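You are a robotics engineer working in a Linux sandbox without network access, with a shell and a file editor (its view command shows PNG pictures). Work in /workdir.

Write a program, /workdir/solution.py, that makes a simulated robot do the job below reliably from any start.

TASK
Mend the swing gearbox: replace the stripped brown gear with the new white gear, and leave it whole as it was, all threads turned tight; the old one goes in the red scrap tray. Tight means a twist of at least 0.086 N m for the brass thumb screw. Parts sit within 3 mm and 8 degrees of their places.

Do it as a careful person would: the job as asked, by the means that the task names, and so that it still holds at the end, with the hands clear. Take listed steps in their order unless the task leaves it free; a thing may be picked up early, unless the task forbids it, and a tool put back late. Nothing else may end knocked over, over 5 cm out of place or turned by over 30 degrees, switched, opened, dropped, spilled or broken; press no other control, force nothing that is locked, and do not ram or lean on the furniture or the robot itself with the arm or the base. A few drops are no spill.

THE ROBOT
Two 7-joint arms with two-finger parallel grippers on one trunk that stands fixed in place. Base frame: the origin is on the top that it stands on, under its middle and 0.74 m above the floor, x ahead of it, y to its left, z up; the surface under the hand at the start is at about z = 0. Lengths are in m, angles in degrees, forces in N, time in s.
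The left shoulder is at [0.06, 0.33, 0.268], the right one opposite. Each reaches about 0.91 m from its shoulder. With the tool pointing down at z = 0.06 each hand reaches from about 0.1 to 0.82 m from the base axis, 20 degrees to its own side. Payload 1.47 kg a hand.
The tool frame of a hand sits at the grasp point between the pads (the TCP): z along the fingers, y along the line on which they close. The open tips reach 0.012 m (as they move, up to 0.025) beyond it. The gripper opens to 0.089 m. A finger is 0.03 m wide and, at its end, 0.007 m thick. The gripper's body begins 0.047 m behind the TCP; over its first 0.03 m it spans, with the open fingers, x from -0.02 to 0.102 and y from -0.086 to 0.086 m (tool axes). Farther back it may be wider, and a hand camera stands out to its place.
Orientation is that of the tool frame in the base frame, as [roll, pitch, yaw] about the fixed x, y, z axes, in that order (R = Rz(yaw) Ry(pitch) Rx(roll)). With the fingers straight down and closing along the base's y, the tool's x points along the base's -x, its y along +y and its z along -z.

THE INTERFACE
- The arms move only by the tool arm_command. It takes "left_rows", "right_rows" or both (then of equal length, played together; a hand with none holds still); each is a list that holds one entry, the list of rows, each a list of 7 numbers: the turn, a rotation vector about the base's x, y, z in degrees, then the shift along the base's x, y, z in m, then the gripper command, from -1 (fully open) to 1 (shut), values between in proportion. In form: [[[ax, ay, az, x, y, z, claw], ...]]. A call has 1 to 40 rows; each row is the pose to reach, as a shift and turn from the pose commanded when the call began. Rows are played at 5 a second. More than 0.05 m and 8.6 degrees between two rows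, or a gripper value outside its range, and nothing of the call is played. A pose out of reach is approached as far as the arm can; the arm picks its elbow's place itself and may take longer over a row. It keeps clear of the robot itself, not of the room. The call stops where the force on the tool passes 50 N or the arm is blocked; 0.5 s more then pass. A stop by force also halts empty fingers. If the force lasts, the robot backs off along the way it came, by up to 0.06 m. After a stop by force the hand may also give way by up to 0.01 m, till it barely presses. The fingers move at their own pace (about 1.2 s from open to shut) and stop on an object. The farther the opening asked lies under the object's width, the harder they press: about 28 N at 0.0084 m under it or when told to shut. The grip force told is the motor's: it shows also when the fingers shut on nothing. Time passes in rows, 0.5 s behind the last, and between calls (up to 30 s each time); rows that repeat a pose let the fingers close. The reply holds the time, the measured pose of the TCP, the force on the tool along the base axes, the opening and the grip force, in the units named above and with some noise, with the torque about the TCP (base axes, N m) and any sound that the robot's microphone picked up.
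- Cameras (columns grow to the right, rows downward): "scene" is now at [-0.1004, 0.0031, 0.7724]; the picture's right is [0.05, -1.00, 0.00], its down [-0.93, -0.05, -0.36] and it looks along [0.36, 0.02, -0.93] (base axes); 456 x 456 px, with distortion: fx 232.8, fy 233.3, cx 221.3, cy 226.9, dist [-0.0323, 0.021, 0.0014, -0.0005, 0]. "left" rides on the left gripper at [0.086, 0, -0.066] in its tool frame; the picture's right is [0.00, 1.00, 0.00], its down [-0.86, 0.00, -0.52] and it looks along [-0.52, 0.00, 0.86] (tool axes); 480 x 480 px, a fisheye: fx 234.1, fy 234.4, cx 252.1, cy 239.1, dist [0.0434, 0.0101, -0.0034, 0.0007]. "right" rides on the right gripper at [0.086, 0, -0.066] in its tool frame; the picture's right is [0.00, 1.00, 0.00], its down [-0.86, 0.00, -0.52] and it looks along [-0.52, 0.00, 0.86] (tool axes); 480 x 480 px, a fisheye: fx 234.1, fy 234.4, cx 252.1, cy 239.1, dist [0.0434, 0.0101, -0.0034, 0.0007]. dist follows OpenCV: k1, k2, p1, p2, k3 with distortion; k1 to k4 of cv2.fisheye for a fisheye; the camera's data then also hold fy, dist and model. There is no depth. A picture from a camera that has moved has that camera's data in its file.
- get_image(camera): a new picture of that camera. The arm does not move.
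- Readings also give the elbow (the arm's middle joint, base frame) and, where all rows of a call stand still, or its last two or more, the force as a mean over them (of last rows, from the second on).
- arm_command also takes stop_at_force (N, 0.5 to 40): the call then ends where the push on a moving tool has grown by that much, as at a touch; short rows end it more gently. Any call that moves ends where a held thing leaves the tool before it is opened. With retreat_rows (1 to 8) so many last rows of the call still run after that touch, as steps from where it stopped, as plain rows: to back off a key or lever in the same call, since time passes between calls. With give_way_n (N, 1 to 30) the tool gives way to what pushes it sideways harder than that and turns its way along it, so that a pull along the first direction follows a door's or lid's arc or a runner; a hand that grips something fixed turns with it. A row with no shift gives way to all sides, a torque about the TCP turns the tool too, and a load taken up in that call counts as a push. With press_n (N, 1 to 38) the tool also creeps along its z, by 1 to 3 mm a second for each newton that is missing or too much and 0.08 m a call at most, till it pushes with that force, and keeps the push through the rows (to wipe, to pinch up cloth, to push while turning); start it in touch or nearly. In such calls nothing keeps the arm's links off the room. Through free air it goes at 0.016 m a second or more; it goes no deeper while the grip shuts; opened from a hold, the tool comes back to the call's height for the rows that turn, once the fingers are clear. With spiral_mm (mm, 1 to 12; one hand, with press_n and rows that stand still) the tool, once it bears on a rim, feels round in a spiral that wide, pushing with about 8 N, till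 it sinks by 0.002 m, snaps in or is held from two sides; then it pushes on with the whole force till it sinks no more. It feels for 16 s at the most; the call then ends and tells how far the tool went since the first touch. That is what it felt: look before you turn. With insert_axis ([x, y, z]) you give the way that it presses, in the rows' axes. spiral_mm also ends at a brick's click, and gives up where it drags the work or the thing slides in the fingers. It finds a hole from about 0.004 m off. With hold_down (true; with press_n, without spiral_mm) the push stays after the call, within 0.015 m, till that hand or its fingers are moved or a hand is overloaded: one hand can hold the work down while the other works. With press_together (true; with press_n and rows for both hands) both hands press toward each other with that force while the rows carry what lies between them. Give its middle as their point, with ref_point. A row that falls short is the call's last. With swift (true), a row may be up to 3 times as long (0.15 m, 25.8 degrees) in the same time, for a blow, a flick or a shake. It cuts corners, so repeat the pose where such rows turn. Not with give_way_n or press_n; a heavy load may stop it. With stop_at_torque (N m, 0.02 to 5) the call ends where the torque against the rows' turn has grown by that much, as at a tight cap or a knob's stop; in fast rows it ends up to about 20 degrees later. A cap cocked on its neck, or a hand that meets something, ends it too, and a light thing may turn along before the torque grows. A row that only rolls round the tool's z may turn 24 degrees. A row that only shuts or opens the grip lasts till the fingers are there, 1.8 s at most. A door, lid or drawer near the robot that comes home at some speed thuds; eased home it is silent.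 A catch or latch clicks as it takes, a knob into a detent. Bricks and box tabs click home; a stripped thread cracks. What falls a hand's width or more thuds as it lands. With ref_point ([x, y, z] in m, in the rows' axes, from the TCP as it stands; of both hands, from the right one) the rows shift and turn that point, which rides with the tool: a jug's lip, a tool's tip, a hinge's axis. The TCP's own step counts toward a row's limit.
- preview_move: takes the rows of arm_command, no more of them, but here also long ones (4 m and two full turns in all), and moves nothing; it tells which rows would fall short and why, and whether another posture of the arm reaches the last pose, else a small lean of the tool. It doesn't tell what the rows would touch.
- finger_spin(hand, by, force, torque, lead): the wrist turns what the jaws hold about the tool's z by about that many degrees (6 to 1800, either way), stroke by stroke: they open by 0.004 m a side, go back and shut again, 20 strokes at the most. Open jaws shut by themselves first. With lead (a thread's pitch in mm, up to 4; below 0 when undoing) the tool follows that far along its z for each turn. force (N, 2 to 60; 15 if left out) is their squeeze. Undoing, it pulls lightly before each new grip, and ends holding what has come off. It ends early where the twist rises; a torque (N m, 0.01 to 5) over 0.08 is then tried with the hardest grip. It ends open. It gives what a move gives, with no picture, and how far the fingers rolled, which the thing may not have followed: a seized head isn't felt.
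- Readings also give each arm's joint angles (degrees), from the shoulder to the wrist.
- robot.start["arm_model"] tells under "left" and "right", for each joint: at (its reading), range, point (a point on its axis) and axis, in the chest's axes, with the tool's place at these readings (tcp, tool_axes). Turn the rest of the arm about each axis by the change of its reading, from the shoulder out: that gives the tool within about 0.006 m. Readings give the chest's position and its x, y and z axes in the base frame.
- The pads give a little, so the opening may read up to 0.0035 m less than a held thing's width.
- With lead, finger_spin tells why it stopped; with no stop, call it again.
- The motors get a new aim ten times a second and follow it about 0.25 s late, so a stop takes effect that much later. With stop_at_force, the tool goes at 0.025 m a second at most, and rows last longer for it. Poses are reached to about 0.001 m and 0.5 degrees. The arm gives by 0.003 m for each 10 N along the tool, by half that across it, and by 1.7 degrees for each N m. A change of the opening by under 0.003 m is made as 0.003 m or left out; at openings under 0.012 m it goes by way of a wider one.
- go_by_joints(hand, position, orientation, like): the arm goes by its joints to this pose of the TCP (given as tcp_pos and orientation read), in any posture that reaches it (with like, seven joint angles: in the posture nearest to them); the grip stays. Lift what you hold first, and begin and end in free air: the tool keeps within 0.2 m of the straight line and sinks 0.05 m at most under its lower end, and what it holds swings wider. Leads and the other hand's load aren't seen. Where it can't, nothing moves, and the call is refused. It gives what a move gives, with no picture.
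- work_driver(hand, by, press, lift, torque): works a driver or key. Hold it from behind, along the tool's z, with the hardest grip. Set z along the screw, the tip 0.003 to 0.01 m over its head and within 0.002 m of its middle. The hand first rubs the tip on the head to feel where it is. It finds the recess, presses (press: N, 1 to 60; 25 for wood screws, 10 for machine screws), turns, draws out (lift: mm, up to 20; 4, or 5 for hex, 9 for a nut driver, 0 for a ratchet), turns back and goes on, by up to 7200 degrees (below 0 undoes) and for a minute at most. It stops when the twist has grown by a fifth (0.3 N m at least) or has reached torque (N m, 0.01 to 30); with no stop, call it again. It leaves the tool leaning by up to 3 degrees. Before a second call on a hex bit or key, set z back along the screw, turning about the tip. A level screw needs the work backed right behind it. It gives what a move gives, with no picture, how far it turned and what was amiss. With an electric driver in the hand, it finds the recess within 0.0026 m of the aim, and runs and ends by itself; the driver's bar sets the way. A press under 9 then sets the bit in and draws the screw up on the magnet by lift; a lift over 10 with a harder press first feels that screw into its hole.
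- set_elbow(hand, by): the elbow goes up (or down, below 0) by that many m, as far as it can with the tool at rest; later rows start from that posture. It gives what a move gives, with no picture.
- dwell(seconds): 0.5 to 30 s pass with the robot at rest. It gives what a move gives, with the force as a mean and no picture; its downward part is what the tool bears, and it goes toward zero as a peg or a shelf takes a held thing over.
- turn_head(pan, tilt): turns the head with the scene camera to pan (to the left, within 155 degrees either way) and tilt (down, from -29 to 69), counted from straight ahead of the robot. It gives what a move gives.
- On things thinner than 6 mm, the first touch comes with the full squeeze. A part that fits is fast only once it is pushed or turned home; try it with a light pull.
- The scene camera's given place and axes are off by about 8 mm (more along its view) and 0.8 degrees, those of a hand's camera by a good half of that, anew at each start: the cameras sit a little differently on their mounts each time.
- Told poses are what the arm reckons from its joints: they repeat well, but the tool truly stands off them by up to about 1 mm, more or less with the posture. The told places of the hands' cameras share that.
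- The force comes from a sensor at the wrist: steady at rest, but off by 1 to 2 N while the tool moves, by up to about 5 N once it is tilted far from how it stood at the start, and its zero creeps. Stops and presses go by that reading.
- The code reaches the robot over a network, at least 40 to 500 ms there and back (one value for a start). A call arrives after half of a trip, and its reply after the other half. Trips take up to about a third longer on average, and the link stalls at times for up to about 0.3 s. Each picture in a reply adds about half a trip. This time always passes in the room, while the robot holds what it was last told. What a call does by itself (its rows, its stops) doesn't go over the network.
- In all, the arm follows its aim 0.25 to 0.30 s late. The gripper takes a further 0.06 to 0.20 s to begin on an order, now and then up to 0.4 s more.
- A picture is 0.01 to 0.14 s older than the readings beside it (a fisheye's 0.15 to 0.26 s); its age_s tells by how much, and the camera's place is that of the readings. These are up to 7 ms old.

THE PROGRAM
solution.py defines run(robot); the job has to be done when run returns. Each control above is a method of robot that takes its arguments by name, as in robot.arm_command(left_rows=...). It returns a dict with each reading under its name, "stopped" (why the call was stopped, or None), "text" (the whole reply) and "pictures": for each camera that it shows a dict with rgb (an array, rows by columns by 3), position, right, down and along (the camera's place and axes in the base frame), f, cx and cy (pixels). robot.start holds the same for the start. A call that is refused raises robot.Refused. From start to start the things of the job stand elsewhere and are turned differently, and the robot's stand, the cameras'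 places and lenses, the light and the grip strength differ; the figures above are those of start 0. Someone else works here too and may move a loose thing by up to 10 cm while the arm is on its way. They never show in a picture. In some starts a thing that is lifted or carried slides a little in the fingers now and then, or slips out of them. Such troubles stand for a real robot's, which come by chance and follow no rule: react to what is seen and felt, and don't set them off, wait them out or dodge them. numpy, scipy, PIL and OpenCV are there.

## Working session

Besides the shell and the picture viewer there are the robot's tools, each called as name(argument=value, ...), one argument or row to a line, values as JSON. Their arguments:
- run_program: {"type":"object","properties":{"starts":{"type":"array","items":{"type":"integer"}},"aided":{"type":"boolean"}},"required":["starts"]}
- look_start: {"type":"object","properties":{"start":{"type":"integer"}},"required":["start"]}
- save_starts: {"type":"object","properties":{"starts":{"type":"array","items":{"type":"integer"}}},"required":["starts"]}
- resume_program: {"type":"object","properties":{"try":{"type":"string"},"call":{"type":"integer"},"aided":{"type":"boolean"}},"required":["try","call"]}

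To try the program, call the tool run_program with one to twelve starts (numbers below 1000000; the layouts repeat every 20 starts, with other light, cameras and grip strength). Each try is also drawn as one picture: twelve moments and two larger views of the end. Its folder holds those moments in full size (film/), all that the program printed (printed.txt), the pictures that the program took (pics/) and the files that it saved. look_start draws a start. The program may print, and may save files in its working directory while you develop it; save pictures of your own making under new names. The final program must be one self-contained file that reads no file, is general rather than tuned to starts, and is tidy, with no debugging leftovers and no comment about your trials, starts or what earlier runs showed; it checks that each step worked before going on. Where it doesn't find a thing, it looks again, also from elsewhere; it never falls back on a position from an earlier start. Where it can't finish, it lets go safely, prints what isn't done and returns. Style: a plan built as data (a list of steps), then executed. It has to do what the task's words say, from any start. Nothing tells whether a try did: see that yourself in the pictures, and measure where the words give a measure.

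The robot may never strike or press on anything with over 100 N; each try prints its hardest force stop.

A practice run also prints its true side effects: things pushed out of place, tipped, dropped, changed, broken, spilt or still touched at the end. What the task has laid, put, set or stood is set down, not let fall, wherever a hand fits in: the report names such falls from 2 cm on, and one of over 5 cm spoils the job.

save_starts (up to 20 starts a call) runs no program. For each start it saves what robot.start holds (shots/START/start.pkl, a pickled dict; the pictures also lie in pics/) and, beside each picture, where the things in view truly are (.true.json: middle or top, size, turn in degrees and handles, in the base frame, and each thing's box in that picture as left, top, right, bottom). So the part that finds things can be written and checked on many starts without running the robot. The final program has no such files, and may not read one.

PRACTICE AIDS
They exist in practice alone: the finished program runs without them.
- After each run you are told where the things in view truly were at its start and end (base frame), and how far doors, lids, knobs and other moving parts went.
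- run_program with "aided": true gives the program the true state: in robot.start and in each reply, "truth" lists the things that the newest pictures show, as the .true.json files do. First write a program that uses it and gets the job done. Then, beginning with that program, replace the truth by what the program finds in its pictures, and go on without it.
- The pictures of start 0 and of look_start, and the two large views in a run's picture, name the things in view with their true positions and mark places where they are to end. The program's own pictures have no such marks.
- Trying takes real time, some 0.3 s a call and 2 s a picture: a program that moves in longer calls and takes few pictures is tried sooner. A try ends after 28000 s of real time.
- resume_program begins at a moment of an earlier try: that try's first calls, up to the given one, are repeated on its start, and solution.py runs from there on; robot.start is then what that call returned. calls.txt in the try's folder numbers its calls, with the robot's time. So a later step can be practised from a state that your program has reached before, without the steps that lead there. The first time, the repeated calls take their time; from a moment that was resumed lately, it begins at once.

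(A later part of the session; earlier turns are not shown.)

```bash
cd /workdir; cat src/40_arm.py src/50_planner.py
```

```text
# ---------------------------------------------------------------------------- the arm

HOME = np.array([0.3, -0.2, 0.27, -90.0, 0.0])
HOME_JOINTS = [28, -40, 0, 145, 0, 70, -60]
LEFT_PARK = np.array([0.22, 0.5, 0.35])


def within_reach(stance):
    """The stance with its yaw counted within the wrist's range, or None if the arm can't take it."""
    wrist = carried(tool(stance), [0, 0, -0.247]) - SHOULDER
    middle = np.degrees(np.arctan2(wrist[1], wrist[0])) - 180
    off = wrapped(stance[3] - middle)
    return facing(stance, middle + off) if 0.175 < np.linalg.norm(wrist) < 0.68 and abs(off) < 155 else None


class Arm:
    """The right arm, moved from stance to stance."""

    def __init__(self, robot):
        self.robot, self.reply = robot, robot.start
        self.mount = inverse(self.pose) @ camera_pose(robot.start["pictures"]["right"])
        self.camera_error = np.eye(4)
        self.opening = WIDEST
        self.sounds = ""
        self.aim = HOME
        self._take_stock()

    @property
    def pose(self):
        pose = shift(*self.reply["right_tcp_pos"])
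        pose[:3, :3] = Rotation.from_euler("xyz", self.reply["right_orientation"], degrees=True).as_matrix()
        return pose

    @property
    def width(self):
        return self.reply["right_grip_width"]

    def _call(self, name, **arguments):
        self.reply = getattr(self.robot, name)(**arguments)
        self.sounds += str(self.reply.get("heard") or "")

    def _take_stock(self):
        """Counts on from where the tool is measured to be."""
        self.commanded = self.pose
        yaw = self.aim[3] + wrapped(heading(self.pose @ turn(z=90)) - 90 - self.aim[3])
        self.aim = np.array([*self.pose[:3, 3], yaw, self.aim[4]])

    def _rows(self, stances, openings):
        rows, last = [], np.zeros(3)
        for stance, opening in zip(stances, openings):
            short = turn_between(self.commanded, tool(stance))
            long = short * (1 - 360 / max(np.linalg.norm(short), 1e-9))
            last = short if np.linalg.norm(short - last) < np.linalg.norm(long - last) else long
            rows.append(np.r_[last, stance[:3] - self.commanded[:3, 3], 1 - 2 * opening / WIDEST].tolist())
        return [rows]

    def make_ready(self):
        """Parks the left hand and brings the right one over the bench."""
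        way = between(np.zeros(5), np.r_[LEFT_PARK - self.reply["left_tcp_pos"], 0, 0], 0.03)
        self._call("arm_command", left_rows=[[[0, 0, 0, *step[:3].tolist(), -1] for step in way]])
        angles = Rotation.from_matrix(tool(HOME)[:3, :3]).as_euler("xyz", degrees=True)
        self._call("go_by_joints", hand="right", position=HOME[:3].tolist(), orientation=angles.tolist(), like=HOME_JOINTS)
        self.aim = HOME
        self._take_stock()

    def look(self):
        picture = self.robot.get_image(camera="right")["pictures"]["right"]
        return View(picture, self.width, self.mount, self.camera_error)

    def can_follow(self, corners):
        """Whether the robot reckons that it reaches all these stances in turn."""
        way = [stance for a, b in zip([self.aim, *corners], corners) for stance in between(a, b, 0.3, 80)]
        reply = self.robot.preview_move(right_rows=self._rows(way, [self.opening] * len(way)))
        return "every row is in reach" in reply["text"]

    def play(self, stances, openings=None, **options):
        """One call through these stances. Tells whether it was stopped."""
        openings = openings or [self.opening] * len(stances)
        self._call("arm_command", right_rows=self._rows(stances, openings), **options)
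        self.aim, self.commanded, self.opening = stances[-1], tool(stances[-1]), openings[-1]
        if self.reply["stopped"] or "press_n" in options:
            self._take_stock()
        return bool(self.reply["stopped"])

    def go(self, stance, step=0.03, **options):
        """A straight move through free air. What it falls short by is made up for in the next one."""
        way = between(self.aim, stance, step)
        if any(self.play(way[first:first + 20], **options) for first in range(0, len(way), 20)):
            return True
        short = np.clip((self.pose[:3, 3] - stance[:3]) / 2, -0.0007, 0.0007)
        self.commanded = shift(*self.pose[:3, 3] - short - stance[:3]) @ tool(stance)
        self.commanded[:3, :3] = (turn(*turn_between(tool(stance), self.pose) / 2) @ tool(stance))[:3, :3]
        return False

    def is_at(self, stance, within):
        turned = np.linalg.norm(turn_between(self.pose, tool(stance)))
        return turned < 3 and np.linalg.norm(self.pose[:3, 3] - stance[:3]) < within

    def settle(self, stance):
        for _ in range(4):
            if np.allclose(self.aim, stance) and apart(self.pose, tool(stance)) < 0.0003 or self.go(stance, 0.005):
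                return

    def lower(self, stance, step=0.002, force=3):
        """Feels its way down to a stance. Tells whether something bore it up on the way."""
        stopped_at = np.inf
        while self.go(stance, step, stop_at_force=force):
            if stopped_at - self.aim[2] < 0.0007:
                return True
            stopped_at, step = self.aim[2], 0.001
        return False

    def is_held_down(self):
        """A light pull on what the fingers hold. If it gives, the hand stays up."""
        start, height = self.aim, self.pose[2, 3]
        self.play(between(start, raised(start, 0.004), 0.001), stop_at_force=5)
        if self.pose[2, 3] - height > 0.0025:
            return False
        self.play([start])
        return True

    def set_fingers(self, opening):
        self._call("arm_command", right_rows=[[[0, 0, 0, 0, 0, 0, 1 - 2 * opening / WIDEST]] * 2])
        self.opening = opening
        if self.reply["stopped"]:
            self._take_stock()

    def press(self, force, rows=2, **options):
        """Presses straight down where it stands."""
        self._take_stock()
        self.commanded = tool(self.aim)
        self.play([self.aim] * rows, press_n=force, **options)

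    def twist(self, torque):
        """Turns the screw between the fingers on with the hardest grip. Tells whether the twist rose to the torque."""
        self._call("finger_spin", hand="right", by=90, force=60, torque=torque, lead=1000 * PITCH)
        self._take_stock()
        self.opening = self.width
        return "rose to the torque" in self.reply["text"]


# ---------------------------------------------------------------------------- choosing grips, places and ways

HOVER = 0.05          # above a grip, for the last look
CLEARANCE = 0.015     # around the hand and its load on the way
LOWEST_WAY = 0.05     # over all loose things, wherever they are
SWINGS = sorted(range(-165, 181, 15), key=abs)
TILTS = (0, -8, 8, -15, 15, -25, 25, 32, -35, -45, -52, -58)

# The leans at which a part may be let go, for each kind of goal.
LEANS = {"seat": (0,), "block": (0,), "mat": (0, 10, 20), "tray": (0, 90, 109, 180),
         "side": (67, 90, 100, 110), "upturned": (180,)}


@dataclass
class Grip:
    part: Thing
    hold: Hold
    stance: np.ndarray        # at which the part is taken
    held: np.ndarray          # the part's pose in the tool frame
    seems: np.ndarray = None  # how far off that the camera shows it

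    def _fit(self, view, placed, start, spread, reaches):
        hand = view.to_camera @ view.tool
        return fit_outline([view], lambda values, _: [(self.part.kind.shape, hand @ placed(values))], start, spread, reaches)

    def _spun(self, angle):
        return self.held @ turn(z=0 if self.part.kind.round else angle)

    def memorise(self, view):
        """Notes how the part shows between the fingers before it is lifted."""
        reaches = (4, 3, 2, 1.5, 1, 1) if self.part.kind.round else (10, 7, 5, 3, 2, 1, 1)
        fit = self._fit(view, lambda values: shift(*values[:2]) @ self._spun(values[2]), np.zeros(3), (0.001, 0.0005, 3), reaches)
        self.seems, self.held = shift(*fit.values[:2]), self._spun(fit.values[2])

    def update(self, view):
        """Sees whether the part has since slid, tipped or spun in the fingers."""
        kind, pivot = self.part.kind, shift(z=tip_reach(self.hold.width) - self.hold.depth)

        def slid(values):
            return pivot @ turn(y=values[1]) @ inverse(pivot) @ shift(z=values[0]) @ self._spun(values[2])

        def first_look(values):
            pose = view.to_camera @ view.tool @ self.seems @ slid(values)
            outline = view.contour([(kind.shape, pose)])[0]
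            if len(outline) < 20:
                return 0.0
            gap, weight = nearest_edges(view, *view.normals(outline, pose), 2)
            return float(np.mean(weight / (1 + (gap / 1.5) ** 2)))

        def refined(start, doubt):
            reaches = (3, 2, 1.5, 1, 1) if kind.round else (7, 5, 3, 2, 1, 1)
            fit = self._fit(view, lambda values: self.seems @ slid(values), start, (0.002, 2 if start[1] else 0.01, 3), reaches)
            return fit.support + colour_share(view, kind, view.tool @ self.seems @ slid(fit.values)) - doubt, fit.values

        fits = [refined(np.zeros(3), 0)]
        for pitches, doubt in (((0,), 0.1), ((-32, -24, -16, -8, 8, 16, 24, 32), 0.3)):
            starts = [(0.001 * slide, pitch, 0) for slide in range(-10, 16) for pitch in pitches]
            fits += [refined(start, doubt) for start in sorted(starts, key=first_look)[-3:]]
        merit, values = max(fits, key=lambda fit: fit[0])
        if merit > 0.7:
            self.held = slid(values * (abs(values[0]) > 0.0006, 1, 1))


@dataclass
class Place:
    stance: np.ndarray    # at which the part is let go
    entry: float          # how far above that the part is free of shaft or hole

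    @property
    def hover(self):
        return raised(self.stance, self.entry + CLEARANCE)


def lowest(bodies):
    return min(shape.points(pose)[:, 2].min() for shape, pose in bodies)


def hand_at(stance, opening, grip=None):
    """The bodies of the hand and of what it holds."""
    pose = tool(stance)
    if grip is None:
        return [(hand_shape(opening, True), pose)]
    return [(hand_shape(grip.hold.width, True), pose), (grip.part.kind.shape, pose @ grip.held)]


def grip_on(part, hold, yaw, tilt=0.0, aside=0.0):
    """The grip with the hold this far aside of the pads' middle."""
    depth = min(hold.depth, 0.008 - 0.38 * abs(aside))
    offset = carried(tool([0, 0, 0, yaw, tilt]), [aside, 0, tip_reach(hold.width) - depth])
    stance = np.r_[carried(part.pose, [0, 0, hold.height]) - offset, yaw, tilt]
    return Grip(part, hold, stance, inverse(tool(stance)) @ part.pose)


class Planner:
    """Finds stances that the arm can take and that leave room to everything on the bench."""

    def __init__(self, bench, arm):
        self.bench, self.arm = bench, arm

    @property
    def usual_yaw(self):
        """The fingers close along the line of the screws and the camera rides over the motor."""
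        return heading(self.bench.gearbox) - 90

    def is_free(self, stance, opening, grip=None):
        bodies, reached = hand_at(stance, opening, grip), within_reach(stance)
        return (reached is not None and abs(reached[3] - stance[3]) < 1 and lowest(bodies) > LOWEST_WAY
                and self.bench.room(bodies) > CLEARANCE)

    def way(self, start, end, opening, grip=None):
        """The corners of the lowest clear way up, across and down; by the middle of the bench if need be."""
        detour = [facing(HOME, np.clip(stance[3], -300, 0)) for stance in (start, end)]
        for stances in ([start, end], [start, *detour, end]):
            for height in np.arange(max(start[2], end[2]), 0.36, 0.015):
                corners = [raised(stance, height - stance[2]) for stance in stances]
                steps = [step for a, b in zip(corners, corners[1:]) for step in between(a, b, 0.015, 12)]
                if all(self.is_free(step, opening, grip) for step in [corners[0], *steps[::-1]]):
                    return [*corners, end]
        return None

    def _has_room(self, stance, opening, part, margin):
        return all(self.bench.room(hand_at(raised(stance, by), opening), but=[part]) > margin for by in (0, 0.02, HOVER))

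    def grips(self, part):
        """All grips on a part that suit its own shape and clear the ground, the plainest first."""
        kind, pose = part.kind, part.pose
        usual = self.usual_yaw if kind.round else heading(pose) - 90
        yaws = [usual + swing for swing in SWINGS]
        if 30 < lean(pose) < 150:
            yaws = [heading(pose @ turn(y=-90)) + swing for swing in (0, 180)]
        for tilt, hold in product(TILTS[:1] if part.nest == "seat" else TILTS, kind.holds):
            for aside in np.array([0, 0.005, 0.008, 0.0105]) * (np.sign(tilt) or 1):
                def suits(grip):
                    hand = hand_at(grip.stance, hold.width + 0.002)
                    return lowest(hand) > 0.001 and gap_between(hand[0], part.body) > -0.0003
                grips = [grip_on(part, hold, yaw, tilt, aside) for yaw in (yaws[:1] if part.nest == "seat" else yaws)]
                grips = [grip for grip in grips if within_reach(grip.stance) is not None and suits(grip)]
                for grip in grips:
                    grip.stance = within_reach(grip.stance)
                yield from grips
                if grips:
                    break

    def choose_grip(self, part, goal):
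        """A grip and where it can take the part: to the goal, or to a stop where it can be gripped better."""
        for stop in dict.fromkeys([goal, "block" if part.kind is SCREW else "mat", "side", "upturned"]):
            targets = self._targets(part, stop)
            for margin in (0.005, 0.001):
                for grip in self.grips(part):
                    if not self._tilts(grip, stop) or not self._has_room(grip.stance, grip.hold.opening, part, margin):
                        continue
                    place = next(self._places(grip, stop, targets), None)
                    there = place and self.way(self.arm.aim, raised(grip.stance, HOVER), grip.hold.opening)
                    if there and self.arm.can_follow([*there, grip.stance]):
                        return grip, stop
        raise Trouble(f"the hand can't get at the {part.name}")

    def choose_place(self, grip, goal):
        for place in self._places(grip, goal, self._targets(grip.part, goal)):
            there = self.way(self.arm.aim, place.hover, 0, grip)
            if there and self.arm.can_follow([*there, place.stance]):
                return place
        return None

    def _targets(self, part, goal):
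        """Where the part may stand for this goal, each with the height of the way in."""
        bench = self.bench
        if goal == "seat":
            pose = bench.seat_of(part) @ shift(z=part.rise)
            return [(pose[:3, 3], (COVER_TOP if part.kind is SCREW else SHAFT_TOP) - pose[2, 3])]
        if goal == "block":
            others = [screw.pose for screw in bench.screws if screw is not part and screw.nest == "block"]
            holes = [hole for hole in bench.holes() if all(apart(hole, other) > 0.01 for other in others)]
            return [(hole[:3, 3], BLOCK.height - hole[2, 3]) for hole in holes]
        if goal == "tray":
            return [(carried(bench.tray.pose, [x, 0, 0.004]), 0.0) for x in (0, -0.015, 0.015)]
        return [(np.append(spot, 0), 0.0) for spot in bench.bare_spots(part)]

    @staticmethod
    def _tilts(grip, goal):
        """The tilts of the tool at which the part may be let go."""
        kind = grip.part.kind
        upright = np.degrees(np.arctan2(grip.held[0, 2], grip.held[2, 2])) + 180
        if goal == "seat":
            return [wrapped(upright)] if grip.hold is kind.holds[0] and abs(wrapped(upright)) < 17 else []
        leans = [angle for angle in LEANS[goal] if goal != "mat" or angle <= kind.rights_itself]
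        tilts = [wrapped(upright + sign * angle) for angle in leans for sign in ((1, -1) if angle % 180 else (1,))]
        return [tilt for tilt in tilts if min(TILTS) - 1 < tilt < max(TILTS) + 1]

    def _places(self, grip, goal, targets):
        part = grip.part
        for tilt, (target, entry) in product(self._tilts(grip, goal), targets):
            yaw = self.usual_yaw
            if not part.kind.round:
                yaw = heading(self.bench.gearbox) - heading(tool([0, 0, 0, 0, tilt]) @ grip.held)
            for swing in SWINGS if part.kind.round or goal != "seat" else (0,):
                hand, load = hand_at([0, 0, 0, yaw + swing, tilt], 0, grip)
                foot = load[1][:3, 3]
                if goal not in ("seat", "block"):
                    foot = np.append(part.kind.middle(load[1])[:2], lowest([hand, load]))
                    if lowest([load]) - foot[2] > 0.005:
                        break
                stance = within_reach(np.r_[target - foot, yaw + swing, tilt])
                if stance is not None and self._has_room(stance, grip.hold.opening, part, 0.001):
                    yield Place(stance, entry)

    def lookouts(self, thing, opening, grip):
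        """Stances from which to look for a thing: around its last place first, then all over the bench."""
        last = (self.bench.gearbox if thing.pose is None else thing.pose)[:2, 3]
        others = sorted(product((0.2, 0.36), np.arange(-0.48, 0.3, 0.14)), key=lambda spot: np.linalg.norm(last - spot))
        sides = (0, 90, -90, 45, -45, 180)
        for spot, swings in [(last, sides), (last, sides[1:]), (last, sides[2:]), *((spot, sides) for spot in others)]:
            stances = (within_reach(np.r_[carried(shift(*spot) @ turn(z=yaw), [0.05, 0, height]), yaw, 0])
                       for yaw in np.add(self.usual_yaw, swings) for height in (0.13, 0.17, 0.22))
            stance = next((stance for stance in stances if stance is not None and self.is_free(stance, opening, grip)), None)
            if stance is not None:
                yield stance

    def stroke(self, stance, screw):
        """The least and the greatest yaw between which the hand can turn a screw."""
        def is_open(yaw):
            reached = within_reach(facing(stance, yaw))
            hand = hand_at(facing(stance, yaw), SCREW.holds[0].width)
            return reached is not None and abs(reached[3] - yaw) < 1 and self.bench.room(hand, but=[screw]) > 0.004
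        high = stance[3] + 5 * sum(1 for _ in takewhile(is_open, stance[3] + np.arange(5, 111, 5)))
        low = stance[3] - 5 * sum(1 for _ in takewhile(is_open, np.arange(stance[3] - 5, high - 155, -5)))
        if high - low < 30:
            raise Trouble(f"there is no room to turn the {screw.name}")
        return low, high
```

```bash
cd /workdir; cat src/60_mender.py src/70_plan.py
```

```text
# ---------------------------------------------------------------------------- the work

TRIES = 8
TIGHT = 0.15    # N m, well over the 0.086 that is asked for
SURVEY = [HOME + (0, y, 0, 0, 0) for y in (0, 0.2, 0.4)]
SURVEY_FURTHER = [np.array([0.34, y, 0.29, yaw, 0]) for y, yaw in ((0.1, 0), (-0.12, -5), (-0.4, -60))]


class Mender:
    """The skills that the plan is made of. Each one checks its outcome, and tries again or raises Trouble."""

    def __init__(self, robot):
        self.arm, self.bench = Arm(robot), Bench()
        self.planner = Planner(self.bench, self.arm)
        self.grip = None

    # -- moving and looking

    def move(self, stance, step=0.03):
        stopped = self.arm.go(stance, step)
        self.check_load()
        if stopped or not self.arm.is_at(stance, 0.02):
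            raise Mishap("the arm fell short")

    def check_load(self):
        if self.grip and self.arm.width < self.grip.hold.width - 0.003:
            self.let_go_of("loose")
            raise Mishap("it slipped out of the fingers")

    def let_go_of(self, nest):
        part = self.grip.part
        part.pose, part.nest, self.grip = self.arm.pose @ self.grip.held, nest, None

    def travel(self, stance, opening=None):
        """Goes to a stance over everything that is in the way."""
        arm = self.arm
        opening = arm.opening if opening is None else opening
        corners = [stance]
        if np.linalg.norm((stance - arm.aim)[:2]) > 0.01 or np.linalg.norm((stance - arm.aim)[3:]) > 10:
            corners = self.planner.way(arm.aim, stance, max(opening, arm.width), self.grip)
        if corners is None:
            raise Mishap("there is no clear way")
        for corner in corners:
            upright = np.allclose(corner[[0, 1, 3, 4]], arm.aim[[0, 1, 3, 4]])
            if corner is not corners[0] or len(corners) == 1:
                arm.opening = opening
            if not np.allclose(corner, arm.aim) or corner is stance and abs(arm.width - opening) > 0.003 and not self.grip:
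                self.move(corner, 0.008 if upright and self.grip else 0.025)

    def spot(self, thing, view):
        """Looks for a thing in a view and notes where it is. A screw may have been moved along with its block."""
        seen = self.bench.find(thing, view)
        if seen is None and thing.kind is SCREW and self.spot(self.bench.block, view):
            seen = self.bench.find(thing, view)
        if seen is not None:
            self.bench.note(thing, seen)
        return seen is not None

    def seek(self, thing):
        opening = 0 if self.grip else 0.05
        for stance in self.planner.lookouts(thing, opening, self.grip):
            way = self.planner.way(self.arm.aim, stance, opening, self.grip)
            if way and self.arm.can_follow(way):
                self.travel(stance, opening)
                if self.spot(thing, self.arm.look()):
                    return
        raise Trouble(f"the {thing.name} is nowhere to be seen")

    def survey(self):
        """Finds the gearbox, measures it and the camera's seat from all sides, then finds the loose things."""
        arm, bench = self.arm, self.bench
        arm.make_ready()
        views = []
        for stances in (SURVEY, SURVEY_FURTHER):
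            for stance in stances:
                self.move(stance)
                views.append(arm.look())
            rough = max(map(bench.find_gearbox, views), key=lambda seen: seen.merit)
            if rough.merit > 0.15 and self.measure(rough.pose, views):
                break
        else:
            raise Trouble("the gearbox is nowhere to be seen")
        for thing in (bench.block, bench.tray, bench.new_gear):
            sightings = [seen for seen in (bench.find(thing, view) for view in views) if seen is not None]
            if sightings:
                bench.note(thing, max(sightings, key=lambda seen: seen.merit))
            else:
                self.seek(thing)
        bench.map_out(views)

    def measure(self, rough, views):
        arm, bench = self.arm, self.bench
        bench.set_gearbox(rough)
        bench.map_out(views)
        near = []
        for swing, ahead in ((-45, 0.02), (0, 0), (0, 0.06), (45, 0.02), (80, 0), (80, 0.05)):
            yaw = self.planner.usual_yaw + swing
            stance = within_reach(np.r_[carried(shift(*rough[:2, 3]) @ turn(z=yaw), [ahead, 0, 0.15]), yaw, 0])
            if stance is not None and self.planner.is_free(stance, WIDEST):
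                self.travel(stance, WIDEST)
                near.append(arm.look())
        error, support = bench.measure_gearbox(near)
        if len(near) < 3 or support < 0.55:
            self.travel(HOME)
            return False
        arm.camera_error = error
        views += near
        for view in views:
            view.correct(error)
        return True

    # -- taking and putting

    def bring(self, part, goal):
        """Brings a part to its seat, the screw block, the scrap tray or a bare spot of the mat."""
        for _ in range(TRIES):
            try:
                if goal == "seat" and part.kind is SCREW and self.grip is None:
                    self.square_cover()
                stop = self.take(part, goal) if self.grip is None else goal
                if not self.put(stop) and not self.set_aside():
                    raise Trouble(f"there is nowhere to set the {part.name} down")
                if not self.spot(part, self.arm.look()):
                    self.seek(part)
            except Mishap as mishap:
                print(f"The {part.name}: {mishap}. Trying again.")
                self.move(raised(self.arm.aim, 0.02), 0.005)
                if self.grip is None:
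                    self.seek(part)
            if self.bench.is_at(part, goal):
                return
        raise Trouble(f"the {part.name} didn't get there in {TRIES} tries")

    def take(self, part, goal):
        """Picks a part up. Tells where it can be taken with that grip."""
        grip, stop = self.planner.choose_grip(part, goal)
        for _ in range(4):
            self.travel(raised(grip.stance, HOVER), grip.hold.opening)
            expected = part.pose
            in_sight = self.spot(part, self.arm.look())
            if not in_sight:
                print(f"The {part.name} isn't where it was. Looking for it.")
                self.seek(part)
            grip, stop = self.planner.choose_grip(part, goal)
            if in_sight and apart(expected, part.pose) < 0.008:
                break
        self.reach_for(grip)
        if part.firm and part.kind is SCREW:
            self.unscrew(grip)
        else:
            self.close_on(grip)
        grip.held = shift(*(carried(inverse(self.arm.pose), part.pose[:3, 3]) - grip.held[:3, 3]) * (1, 0, 1)) @ grip.held
        grip.memorise(self.arm.look())
        self.grip, part.nest, self.arm.sounds = grip, "hand", ""
        if part.firm:
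            self.pull_off(part)
        return stop

    def reach_for(self, grip):
        """Brings the open fingers down on both sides of a part."""
        self.travel(raised(grip.stance, HOVER), grip.hold.opening)
        if not self.arm.lower(grip.stance, 0.004, 4):
            self.arm.settle(grip.stance)
        elif self.arm.aim[2] - grip.stance[2] > 0.0025:
            raise Mishap("the fingers came down on something")

    def close_on(self, grip):
        self.arm.set_fingers(0)
        self.check_hold(grip)

    def check_hold(self, grip):
        if not -0.0025 < self.arm.width - grip.hold.width < 0.002:
            self.arm.set_fingers(max(grip.hold.opening, self.arm.width + 0.006))
            raise Mishap("the fingers didn't close on it")

    def pull_off(self, part):
        start = self.arm.aim
        self.arm.play(between(start, raised(start, 0.018), 0.001))
        self.check_load()
        if self.arm.pose[2, 3] - start[2] < 0.012:
            self.arm.play([start])
            self.arm.set_fingers(self.grip.hold.opening)
            self.let_go_of("seat")
            raise Mishap("it didn't come off")
        part.firm = False

    def put(self, goal):
        """Sets the load down at a goal and lifts the hand off it. False if it didn't go in and is still held."""
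        arm, bench, grip = self.arm, self.bench, self.grip
        part, holder = grip.part, {"block": bench.block, "tray": bench.tray}.get(goal)
        for _ in range(3):
            if holder:
                self.seek(holder)
            place = self.planner.choose_place(grip, goal)
            if place is None:
                return False
            self.travel(place.hover)
            view = arm.look()
            grip.update(view)
            if holder and not bench.follow(holder, view, (part.kind.shape, view.tool @ grip.held)):
                print(f"The {holder.name} isn't where it was. Looking for it.")
                continue
            place = self.planner.choose_place(grip, goal)
            if place is None:
                return False
            if self.sink(place):
                self.let_go_of(goal if goal in ("seat", "block") else "loose")
                arm.set_fingers(grip.hold.opening)
                self.move(raised(arm.aim, HOVER), 0.01)
                return True
            print(f"The {part.name} didn't go down into its place. Trying again.")
            if not holder and goal != "seat":
                bench.avoid(tool(place.stance))
            self.move(raised(arm.aim, max(place.hover[2] - arm.aim[2], 0.005)), 0.004)
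        return False

    def set_aside(self):
        goals = ("block" if self.grip.part.kind is SCREW else "mat", "side", "upturned")
        return any(self.put(goal) for goal in goals)

    def sink(self, place):
        """Lowers the load till it bears, and feels for the shaft or hole if that is too early. Tells whether it is down."""
        arm, depth = self.arm, place.stance[2]
        self.travel(raised(place.stance, place.entry + 0.006))
        if place.entry:
            arm.settle(arm.aim)
        bears = arm.lower(raised(place.stance, -0.008))
        self.check_load()
        if bears and place.entry and arm.aim[2] - depth > 0.0018:
            arm.press(6, spiral_mm=3, insert_axis=[0, 0, -1])
            self.check_load()
            bears = arm.lower(raised(arm.aim, depth - 0.008 - arm.aim[2]))
            self.check_load()
        return bears and arm.aim[2] - depth < (0.0025 if place.entry else 0.008)

    # -- the cover, the screws and the knob

    def square_cover(self):
        """Turns the cover on the shaft till its holes lie over the threads, unless a screw keeps it there."""
        arm, bench, cover = self.arm, self.bench, self.bench.cover
        if any(screw.nest == "seat" for screw in bench.screws):
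            return
        for _ in range(4):
            grip = grip_on(cover, COVER.holds[0], self.planner.usual_yaw)
            self.travel(raised(grip.stance, HOVER), grip.hold.opening)
            if not self.spot(cover, arm.look()) or cover.nest != "seat":
                raise Trouble("the cover isn't on the gearbox")
            off = wrapped(heading(cover.pose) - heading(bench.gearbox))
            if abs(off) < 0.8:
                return
            self.reach_for(grip)
            self.close_on(grip)
            arm.play(between(arm.aim, facing(arm.aim, arm.aim[3] - off), 1, 2))
            arm.set_fingers(grip.hold.opening)
        self.move(raised(arm.aim, HOVER), 0.01)

    def turn_screw(self, grip, start, end, pace=22, **options):
        """One stroke: grips the screw afresh at one yaw and turns it to another, following its thread.

        On the way in it leans on the screw a little. Tells whether the stroke was stopped.
        """
        arm, screw = self.arm, grip.part
        stance = grip_on(screw, grip.hold, start).stance
        way = [arm.aim, *between(arm.aim, stance, 0.003, 22), stance, stance]
        arm.play(way, [grip.hold.opening] * (len(way) - 1) + [0])
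        self.check_hold(grip)
        push = 0.001 * (end < start)
        goal = raised(facing(stance, end), PITCH * (end - start) / 360)
        stopped = arm.play(between(raised(stance, -push), raised(goal, -push), 1, pace), **options)
        height = screw.pose[2, 3] + PITCH * (arm.aim[3] - start) / 360
        seat = self.bench.seat_of(screw)
        screw.pose = seat @ shift(z=np.clip(height - seat[2, 3], 0, screw.rise))
        return stopped

    def height_of(self, part):
        return part.pose[2, 3] - self.bench.seat_of(part)[2, 3]

    def unscrew(self, grip):
        """Turns a screw out till a light pull lifts it."""
        screw = grip.part
        low, high = self.planner.stroke(grip.stance, screw)
        for _ in range(int(360 * (THREAD_TURNS + 4) / (high - low))):
            self.turn_screw(grip, low, high)
            height = self.arm.pose[2, 3]
            if self.height_of(screw) > screw.rise - 0.5 * PITCH and not self.arm.is_held_down():
                self.check_hold(grip)
                screw.pose, screw.firm = shift(z=self.arm.pose[2, 3] - height) @ screw.pose, False
                grip.held = grip_on(screw, grip.hold, high).held
                return
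        self.arm.set_fingers(grip.hold.opening)
        raise Mishap("it didn't come off its thread")

    def start_thread(self, screw):
        """Turns a screw in by a turn or so, till it withstands a light pull."""
        grip = grip_on(screw, SCREW.holds[0], self.planner.usual_yaw)
        low, high = self.planner.stroke(grip.stance, screw)
        self.reach_for(grip)
        for _ in range(3):
            for _ in range(int(np.ceil(400 / (high - low)))):
                self.turn_screw(grip, high, low)
            self.arm.play([raised(self.arm.aim, 0.001)])
            screw.firm = self.arm.is_held_down()
            if screw.firm:
                break
            self.arm.lower(raised(self.arm.aim, -0.008))
            screw.pose = self.bench.seat_of(screw) @ shift(z=screw.rise)
        self.arm.set_fingers(grip.hold.opening)
        self.move(raised(self.arm.aim, HOVER), 0.01)
        if not screw.firm:
            raise Trouble(f"the {screw.name} doesn't catch its thread")

    def tighten(self, screw):
        """Turns a screw down till it bears on the cover, then twists it tight and looks that it is down."""
        arm = self.arm
        for _ in range(3):
            grip = grip_on(screw, SCREW.holds[0], self.planner.usual_yaw)
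            low, high = self.planner.stroke(grip.stance, screw)
            self.reach_for(grip)
            while self.height_of(screw) > 1.2 * PITCH:
                if self.turn_screw(grip, high, low):
                    break
            for _ in range(int(3 * 360 / (high - low))):
                if self.turn_screw(grip, high, low, 10, stop_at_torque=0.08):
                    break
            tight = False
            for _ in range(4):
                arm.set_fingers(grip.hold.opening)
                self.move(grip_on(screw, grip.hold, high - 20).stance)
                tight = arm.twist(TIGHT)
                if tight:
                    break
            arm.set_fingers(grip.hold.opening)
            self.move(raised(arm.aim, HOVER), 0.01)
            self.travel(raised(grip.stance, HOVER))
            if self.spot(screw, arm.look()) and tight and self.height_of(screw) < 0.0015:
                return
        raise Trouble(f"the {screw.name} doesn't get tight")

    def press_home(self, knob):
        """Presses the knob down with the shut fingertips till it snaps on."""
        arm = self.arm
        top = np.r_[carried(self.bench.seat_of(knob), [0, 0, KNOB.height + tip_reach(0)]), self.planner.usual_yaw, 0]
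        self.travel(raised(top, 0.02), 0)
        for force in (25, 38, 38):
            arm.settle(raised(top, 0.008))
            arm.lower(raised(top, -0.004), 0.001)
            arm.press(force, 12)
            self.move(raised(top, 0.02), 0.005)
            knob.firm = "snap" in arm.sounds
            if knob.firm:
                return
        raise Trouble("the knob doesn't snap on")

    def inspect(self):
        """Looks that the gearbox is whole and that the old gear lies in the tray."""
        bench = self.bench
        for part in (bench.knob, *bench.screws, bench.cover):
            if not self.spot(part, self.arm.look()):
                self.seek(part)
            if part.nest != "seat" or self.height_of(part) > 0.002:
                raise Trouble(f"the {part.name} isn't in its place")
        self.seek(bench.old_gear)
        if not bench.is_at(bench.old_gear, "tray"):
            self.bring(bench.old_gear, "tray")

    def stand_clear(self):
        """Sets down what is still held and lifts the hand away."""
        arm = self.arm
        with suppress(Trouble, arm.robot.Refused):
            if self.grip:
                self.set_aside()
        if arm.opening == 0 and arm.width > 0.003:
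            arm.lower(raised(arm.aim, -arm.aim[2]), 0.004)
            arm.set_fingers(arm.width + 0.01)
        arm.go(raised(arm.aim, max(HOME[2] - arm.aim[2], 0)), 0.015)


# ---------------------------------------------------------------------------- the plan

def make_plan(bench):
    """The job as a list of steps: what is to be done, the skill that does it, and what that is given."""
    near, far = bench.screws
    return [
        ("find the gearbox, the screw block, the tray and the white gear", Mender.survey),
        ("pull the knob off", Mender.bring, bench.knob, "mat"),
        ("take the near screw out", Mender.bring, near, "block"),
        ("take the far screw out", Mender.bring, far, "block"),
        ("lift the cover off", Mender.bring, bench.cover, "mat"),
        ("put the brown gear in the scrap tray", Mender.bring, bench.old_gear, "tray"),
        ("fit the white gear", Mender.bring, bench.new_gear, "seat"),
        ("put the cover on", Mender.bring, bench.cover, "seat"),
        ("put the far screw in", Mender.bring, far, "seat"),
        ("start the far screw's thread", Mender.start_thread, far),
        ("put the near screw in", Mender.bring, near, "seat"),
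        ("start the near screw's thread", Mender.start_thread, near),
        ("tighten the near screw", Mender.tighten, near),
        ("tighten the far screw", Mender.tighten, far),
        ("put the knob on", Mender.bring, bench.knob, "seat"),
        ("press the knob home", Mender.press_home, bench.knob),
        ("check the work", Mender.inspect),
    ]


def run(robot):
    mender = Mender(robot)
    plan = make_plan(mender.bench)
    for index, (task, skill, *arguments) in enumerate(plan):
        try:
            skill(mender, *arguments)
        except (Trouble, robot.Refused) as trouble:
            print(f"Stopped: {trouble}.")
            print("Not done: " + "; ".join(step[0] for step in plan[index:]) + ".")
            break
        print(f"Done: {task}.")
    with suppress(robot.Refused):
        mender.stand_clear()
```

```bash
cd /workdir; cat dev/trace.py dev/dv.py dev/build.sh; ls dev runs
```

```text
# ======================================================================== development trace (not part of the final file)
import pickle as _pickle, time as _time
_S = {"n": 0, "m": None, "truth": []}
_NAMES = {'knob': 'black swing knob', 'cover': 'cream gearbox cover', 'brown gear': 'stripped brown gear', 'white gear': 'white gear',
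          'screw block': 'screw block', 'scrap tray': 'red scrap tray', 'near screw': 'brass thumb screw', 'far screw': 'brass thumb screw'}
_LOG = open("trace.txt", "w")
def _log(*a):
    print(*a, file=_LOG, flush=True)
def _r(v, k=1000, d=1):
    return np.round(np.asarray(v, float) * k, d).tolist()
def _true(thing, pose):
    ts = [t for t in _S["truth"] if t.get("name") == _NAMES[thing.name] and "centre" in t]
    if not ts: return ""
    mid = thing.kind.middle(pose) if thing.kind is not COVER else carried(pose, [0, -0.0133, 0.0085])
    t = min(ts, key=lambda t: np.linalg.norm(np.array(t["centre"]) - mid))
    return f"ERR {_r(mid - t['centre'])} true yaw {t['yaw']} tilt {t['tilt']}"
_call0 = Arm._call
def _call(self, name, **arguments):
    _call0(self, name, **arguments)
    r = self.reply; _S["n"] += 1
    rows = arguments.get("right_rows", [[]])[0]
    opts = {k: v for k, v in arguments.items() if k not in ("right_rows", "left_rows")}
    tail = r["text"].split("head pan")[1].split("\n", 1)[1:] if "head pan" in r["text"] else ""
    _log(f"   [{_S['n']}] t{r['t']} {name} n{len(rows)} {opts if opts else ''} p{_r(r['right_tcp_pos'])} o{r['right_orientation']} F{r['right_wrist_force']} Tz{r['right_wrist_torque'][2]} w{r['right_grip_width']}", " ".join(tail).replace("\n", "; ")[:200])
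Arm._call = _call
def _look(self):
    r = self.robot.get_image(camera="right"); _S["n"] += 1
    _S["truth"] = r.get("truth", [])
    m = _S["m"]
    _pickle.dump({**self.reply, **r, "mount": self.mount, "error": self.camera_error, "gearbox": m.bench.gearbox,
                  "things": [(t.name, t.pose, t.nest) for t in m.bench.things], "held": m.grip and (m.grip.part.name, m.grip.held, m.grip.seems)}, open(f"v{_S['n']:04d}.pkl", "wb"))
    _log(f"   [{_S['n']}] look")
    return View(r["pictures"]["right"], self.width, self.mount, self.camera_error)
Arm.look = _look
_follow0 = Arm.can_follow
def _can_follow(self, corners):
    ok = _follow0(self, corners); _S["n"] += 1
    if not ok: _log(f"   [{_S['n']}] preview FAILS", [_r(c, 1, 3) for c in corners])
    return ok
Arm.can_follow = _can_follow
_find0 = Bench.find
def _find(self, thing, view):
    seen = _find0(self, thing, view)
    _log("  find", thing.name, None if seen is None else f"{seen.nest} merit {seen.merit:.2f} at {_r(seen.pose[:3, 3])} lean {lean(seen.pose):.0f} heading {heading(seen.pose):.1f} {_true(thing, seen.pose)}")
    return seen
Bench.find = _find
def _wrap(cls, name, after):
    old = getattr(cls, name)
    def new(self, *a, **k):
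        t = _time.process_time()
        out = old(self, *a, **k)
        _log(f"  {name} ({_time.process_time() - t:.1f}s)", after(self, out, *a))
        return out
    setattr(cls, name, new)
_wrap(Bench, "find_gearbox", lambda s, o, v: (round(o.merit, 2), o.pose is not None and (_r(o.pose[:2, 3]), round(heading(o.pose)))))
_wrap(Bench, "measure_gearbox", lambda s, o, v: (len(v), round(o[1], 2), _r(s.gearbox[:2, 3]), round(heading(s.gearbox), 2), _r(o[0][:3, 3]), _true(s.knob, s.knob.pose)))
_wrap(Bench, "follow", lambda s, o, t, v, l: (t.name, o, _r(t.pose[:2, 3]), round(heading(t.pose), 1), _true(t, t.pose)))
_wrap(Grip, "memorise", lambda s, o, v: (s.part.name, _r(s.held[:3, 3]), "seems", _r(s.seems[:2, 3]), round(heading(v.tool @ s.held), 1), _true(s.part, v.tool @ s.held)))
_wrap(Grip, "update", lambda s, o, v: (s.part.name, _r(s.held[:3, 3]), "lean", round(lean(v.tool @ s.held), 1), round(heading(v.tool @ s.held), 1), _true(s.part, v.tool @ s.held)))
_wrap(Planner, "choose_grip", lambda s, o, p, g: (p.name, _r(o[0].stance[:3]), _r(o[0].stance[3:], 1), o[0].hold.width, o[1]))
_wrap(Planner, "choose_place", lambda s, o, g, goal: (goal, o and (_r(o.stance[:3]), _r(o.stance[3:], 1))))
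_wrap(Planner, "stroke", lambda s, o, *a: o)
_wrap(Mender, "sink", lambda s, o, p: (o, _r(s.arm.aim[:3] - p.stance[:3])))
_init0 = Mender.__init__
def _init(self, robot):
    _init0(self, robot); _S["m"] = self
Mender.__init__ = _init
_print0 = print
def print(*a, **k):
    if "file" not in k:
        _print0("==", *a, file=_LOG, flush=True)
        if str(a[0]).startswith("Done"):
            return _print0(f"{_S['m'].arm.reply['t']:.0f}", end=" ", flush=True)
    _print0(*a, **k)
"""dev helpers: loads src/*.py"""
import glob, pickle, sys, os
_src=''.join(open(f).read() for f in sorted(glob.glob('/workdir/src/*.py')))
exec(compile(_src,'built','exec'))
def rec(s,tag,k=0):
    d=f'/workdir/runs/011_start{s}' if s!=0 else '/workdir/runs/010_start0'
    fs=sorted(glob.glob(f'{d}/[0-9][0-9][0-9]_{tag}.pkl'))
    if len(fs)<=k: return None
    return pickle.load(open(fs[k],'rb'))
def tpose(r):
    p=shift(*r['right_tcp_pos']); p[:3,:3]=Rotation.from_euler('xyz',r['right_orientation'],degrees=True).as_matrix(); return p
def T(r,n,near=None):
    ts=[t for t in r['truth'] if t['name']==n and 'centre' in t]
    if near is not None: ts.sort(key=lambda t:np.linalg.norm(np.array(t['centre'])-near))
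    return ts[0] if ts else None
def save(name, im): cv2.imwrite(name, np.ascontiguousarray(np.clip(im,0,255).astype(np.uint8)[:, :, ::-1]))
def grid(ims, n):
    while len(ims) % n: ims = ims + [np.zeros_like(ims[0])]
    return np.vstack([np.hstack(ims[i:i + n]) for i in range(0, len(ims), n)])
def draw(view, bodies, at=None, half=80, s=3, hand=False, text=None):
    """bodies in the base frame"""
    sc=[(sh,inverse(view.camera)@p) for sh,p in bodies]
    u,v=view.project(at) if at is not None else (half,half)
    M=np.array([[s,0,s*(half-u)],[0,s,s*(half-v)]],float)
    im=cv2.warpAffine(np.clip(view.rgb,0,255).astype(np.uint8),M,(2*half*s,2*half*s),flags=cv2.INTER_CUBIC)
    pts=[view.pixels(carried(p,o[:,:3])) for (sh,p),o in zip(sc,view.contour(sc))]
    if hand: pts.append(view.project(view.hand.points(view.tool)))
    for P in pts:
        for q in P@M[:,:2].T+M[:,2]:
            if np.all(np.abs(q)<5000): cv2.circle(im,(int(round(q[0]*16)),int(round(q[1]*16))),14,(255,0,255),-1,cv2.LINE_AA,4)
    if text: cv2.putText(im,text,(3,14),0,0.45,(255,255,0),1,cv2.LINE_AA)
    return im
STARTS=(0,2,3,5,6,8,10,18,19)
MOUNT=shift(0.0865,0,-0.0664); MOUNT[:3,:3]=np.array([[0,-0.8551,-0.5185],[1,0,0],[0,-0.5185,0.8551]]); MOUNT[:3,:3]=Rotation.from_matrix(MOUNT[:3,:3]).as_matrix()
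def mkview(r,err=np.eye(4)): return View(r['pictures']['right'],r['right_grip_width'],MOUNT,err)
def errpose(v): return shift(*v[:3])@turn(*v[3:6])
def assembled(g): return [(COVER,g@shift(z=0.072)),(KNOB,g@shift(z=0.095)),(SCREW,g@shift(-0.04,0,0.067)),(SCREW,g@shift(0.04,0,0.067))]
NAMES={'knob':'black swing knob','cover':'cream gearbox cover','brown gear':'stripped brown gear','white gear':'white gear','screw block':'screw block','scrap tray':'red scrap tray'}
def true_pose(kind,t):
    p=shift(*t['centre'])@shift(z=-kind.height/2)
    if kind is COVER: return p@turn(z=t['yaw']+90)@shift(y=0.0133)
    return p if kind.round else p@turn(z=t['yaw'])
#!/bin/bash
# usage: build.sh [extra dev files...]
cd /workdir; cat src/*.py "$@" > solution.py; python3 -c "import ast;ast.parse(open('/workdir/solution.py').read())"; wc -l solution.py
dev:
a1.py
build.sh
cal.pkl
cal2.pkl
dv.py
e1.py
e2.py
e3.py
e4.py
e5.py
e6.py
e7.py
lib.py
mk.sh
proto_solution.py
t1.py
t10.py
t11.py
t12.py
t13.py
t14.py
t15.py
t2.py
t3.py
t4.py
t5.py
t6.py
t7.py
t8.py
t9.py
trace.py
view.py

runs:
002_start5
003_start5
004_start5
005_start5
006_start5
007_start5
008_start5
009_start17
010_start0
011_start10
011_start18
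011_start19
011_start2
011_start3
011_start5
011_start6
011_start8
012_start0
```

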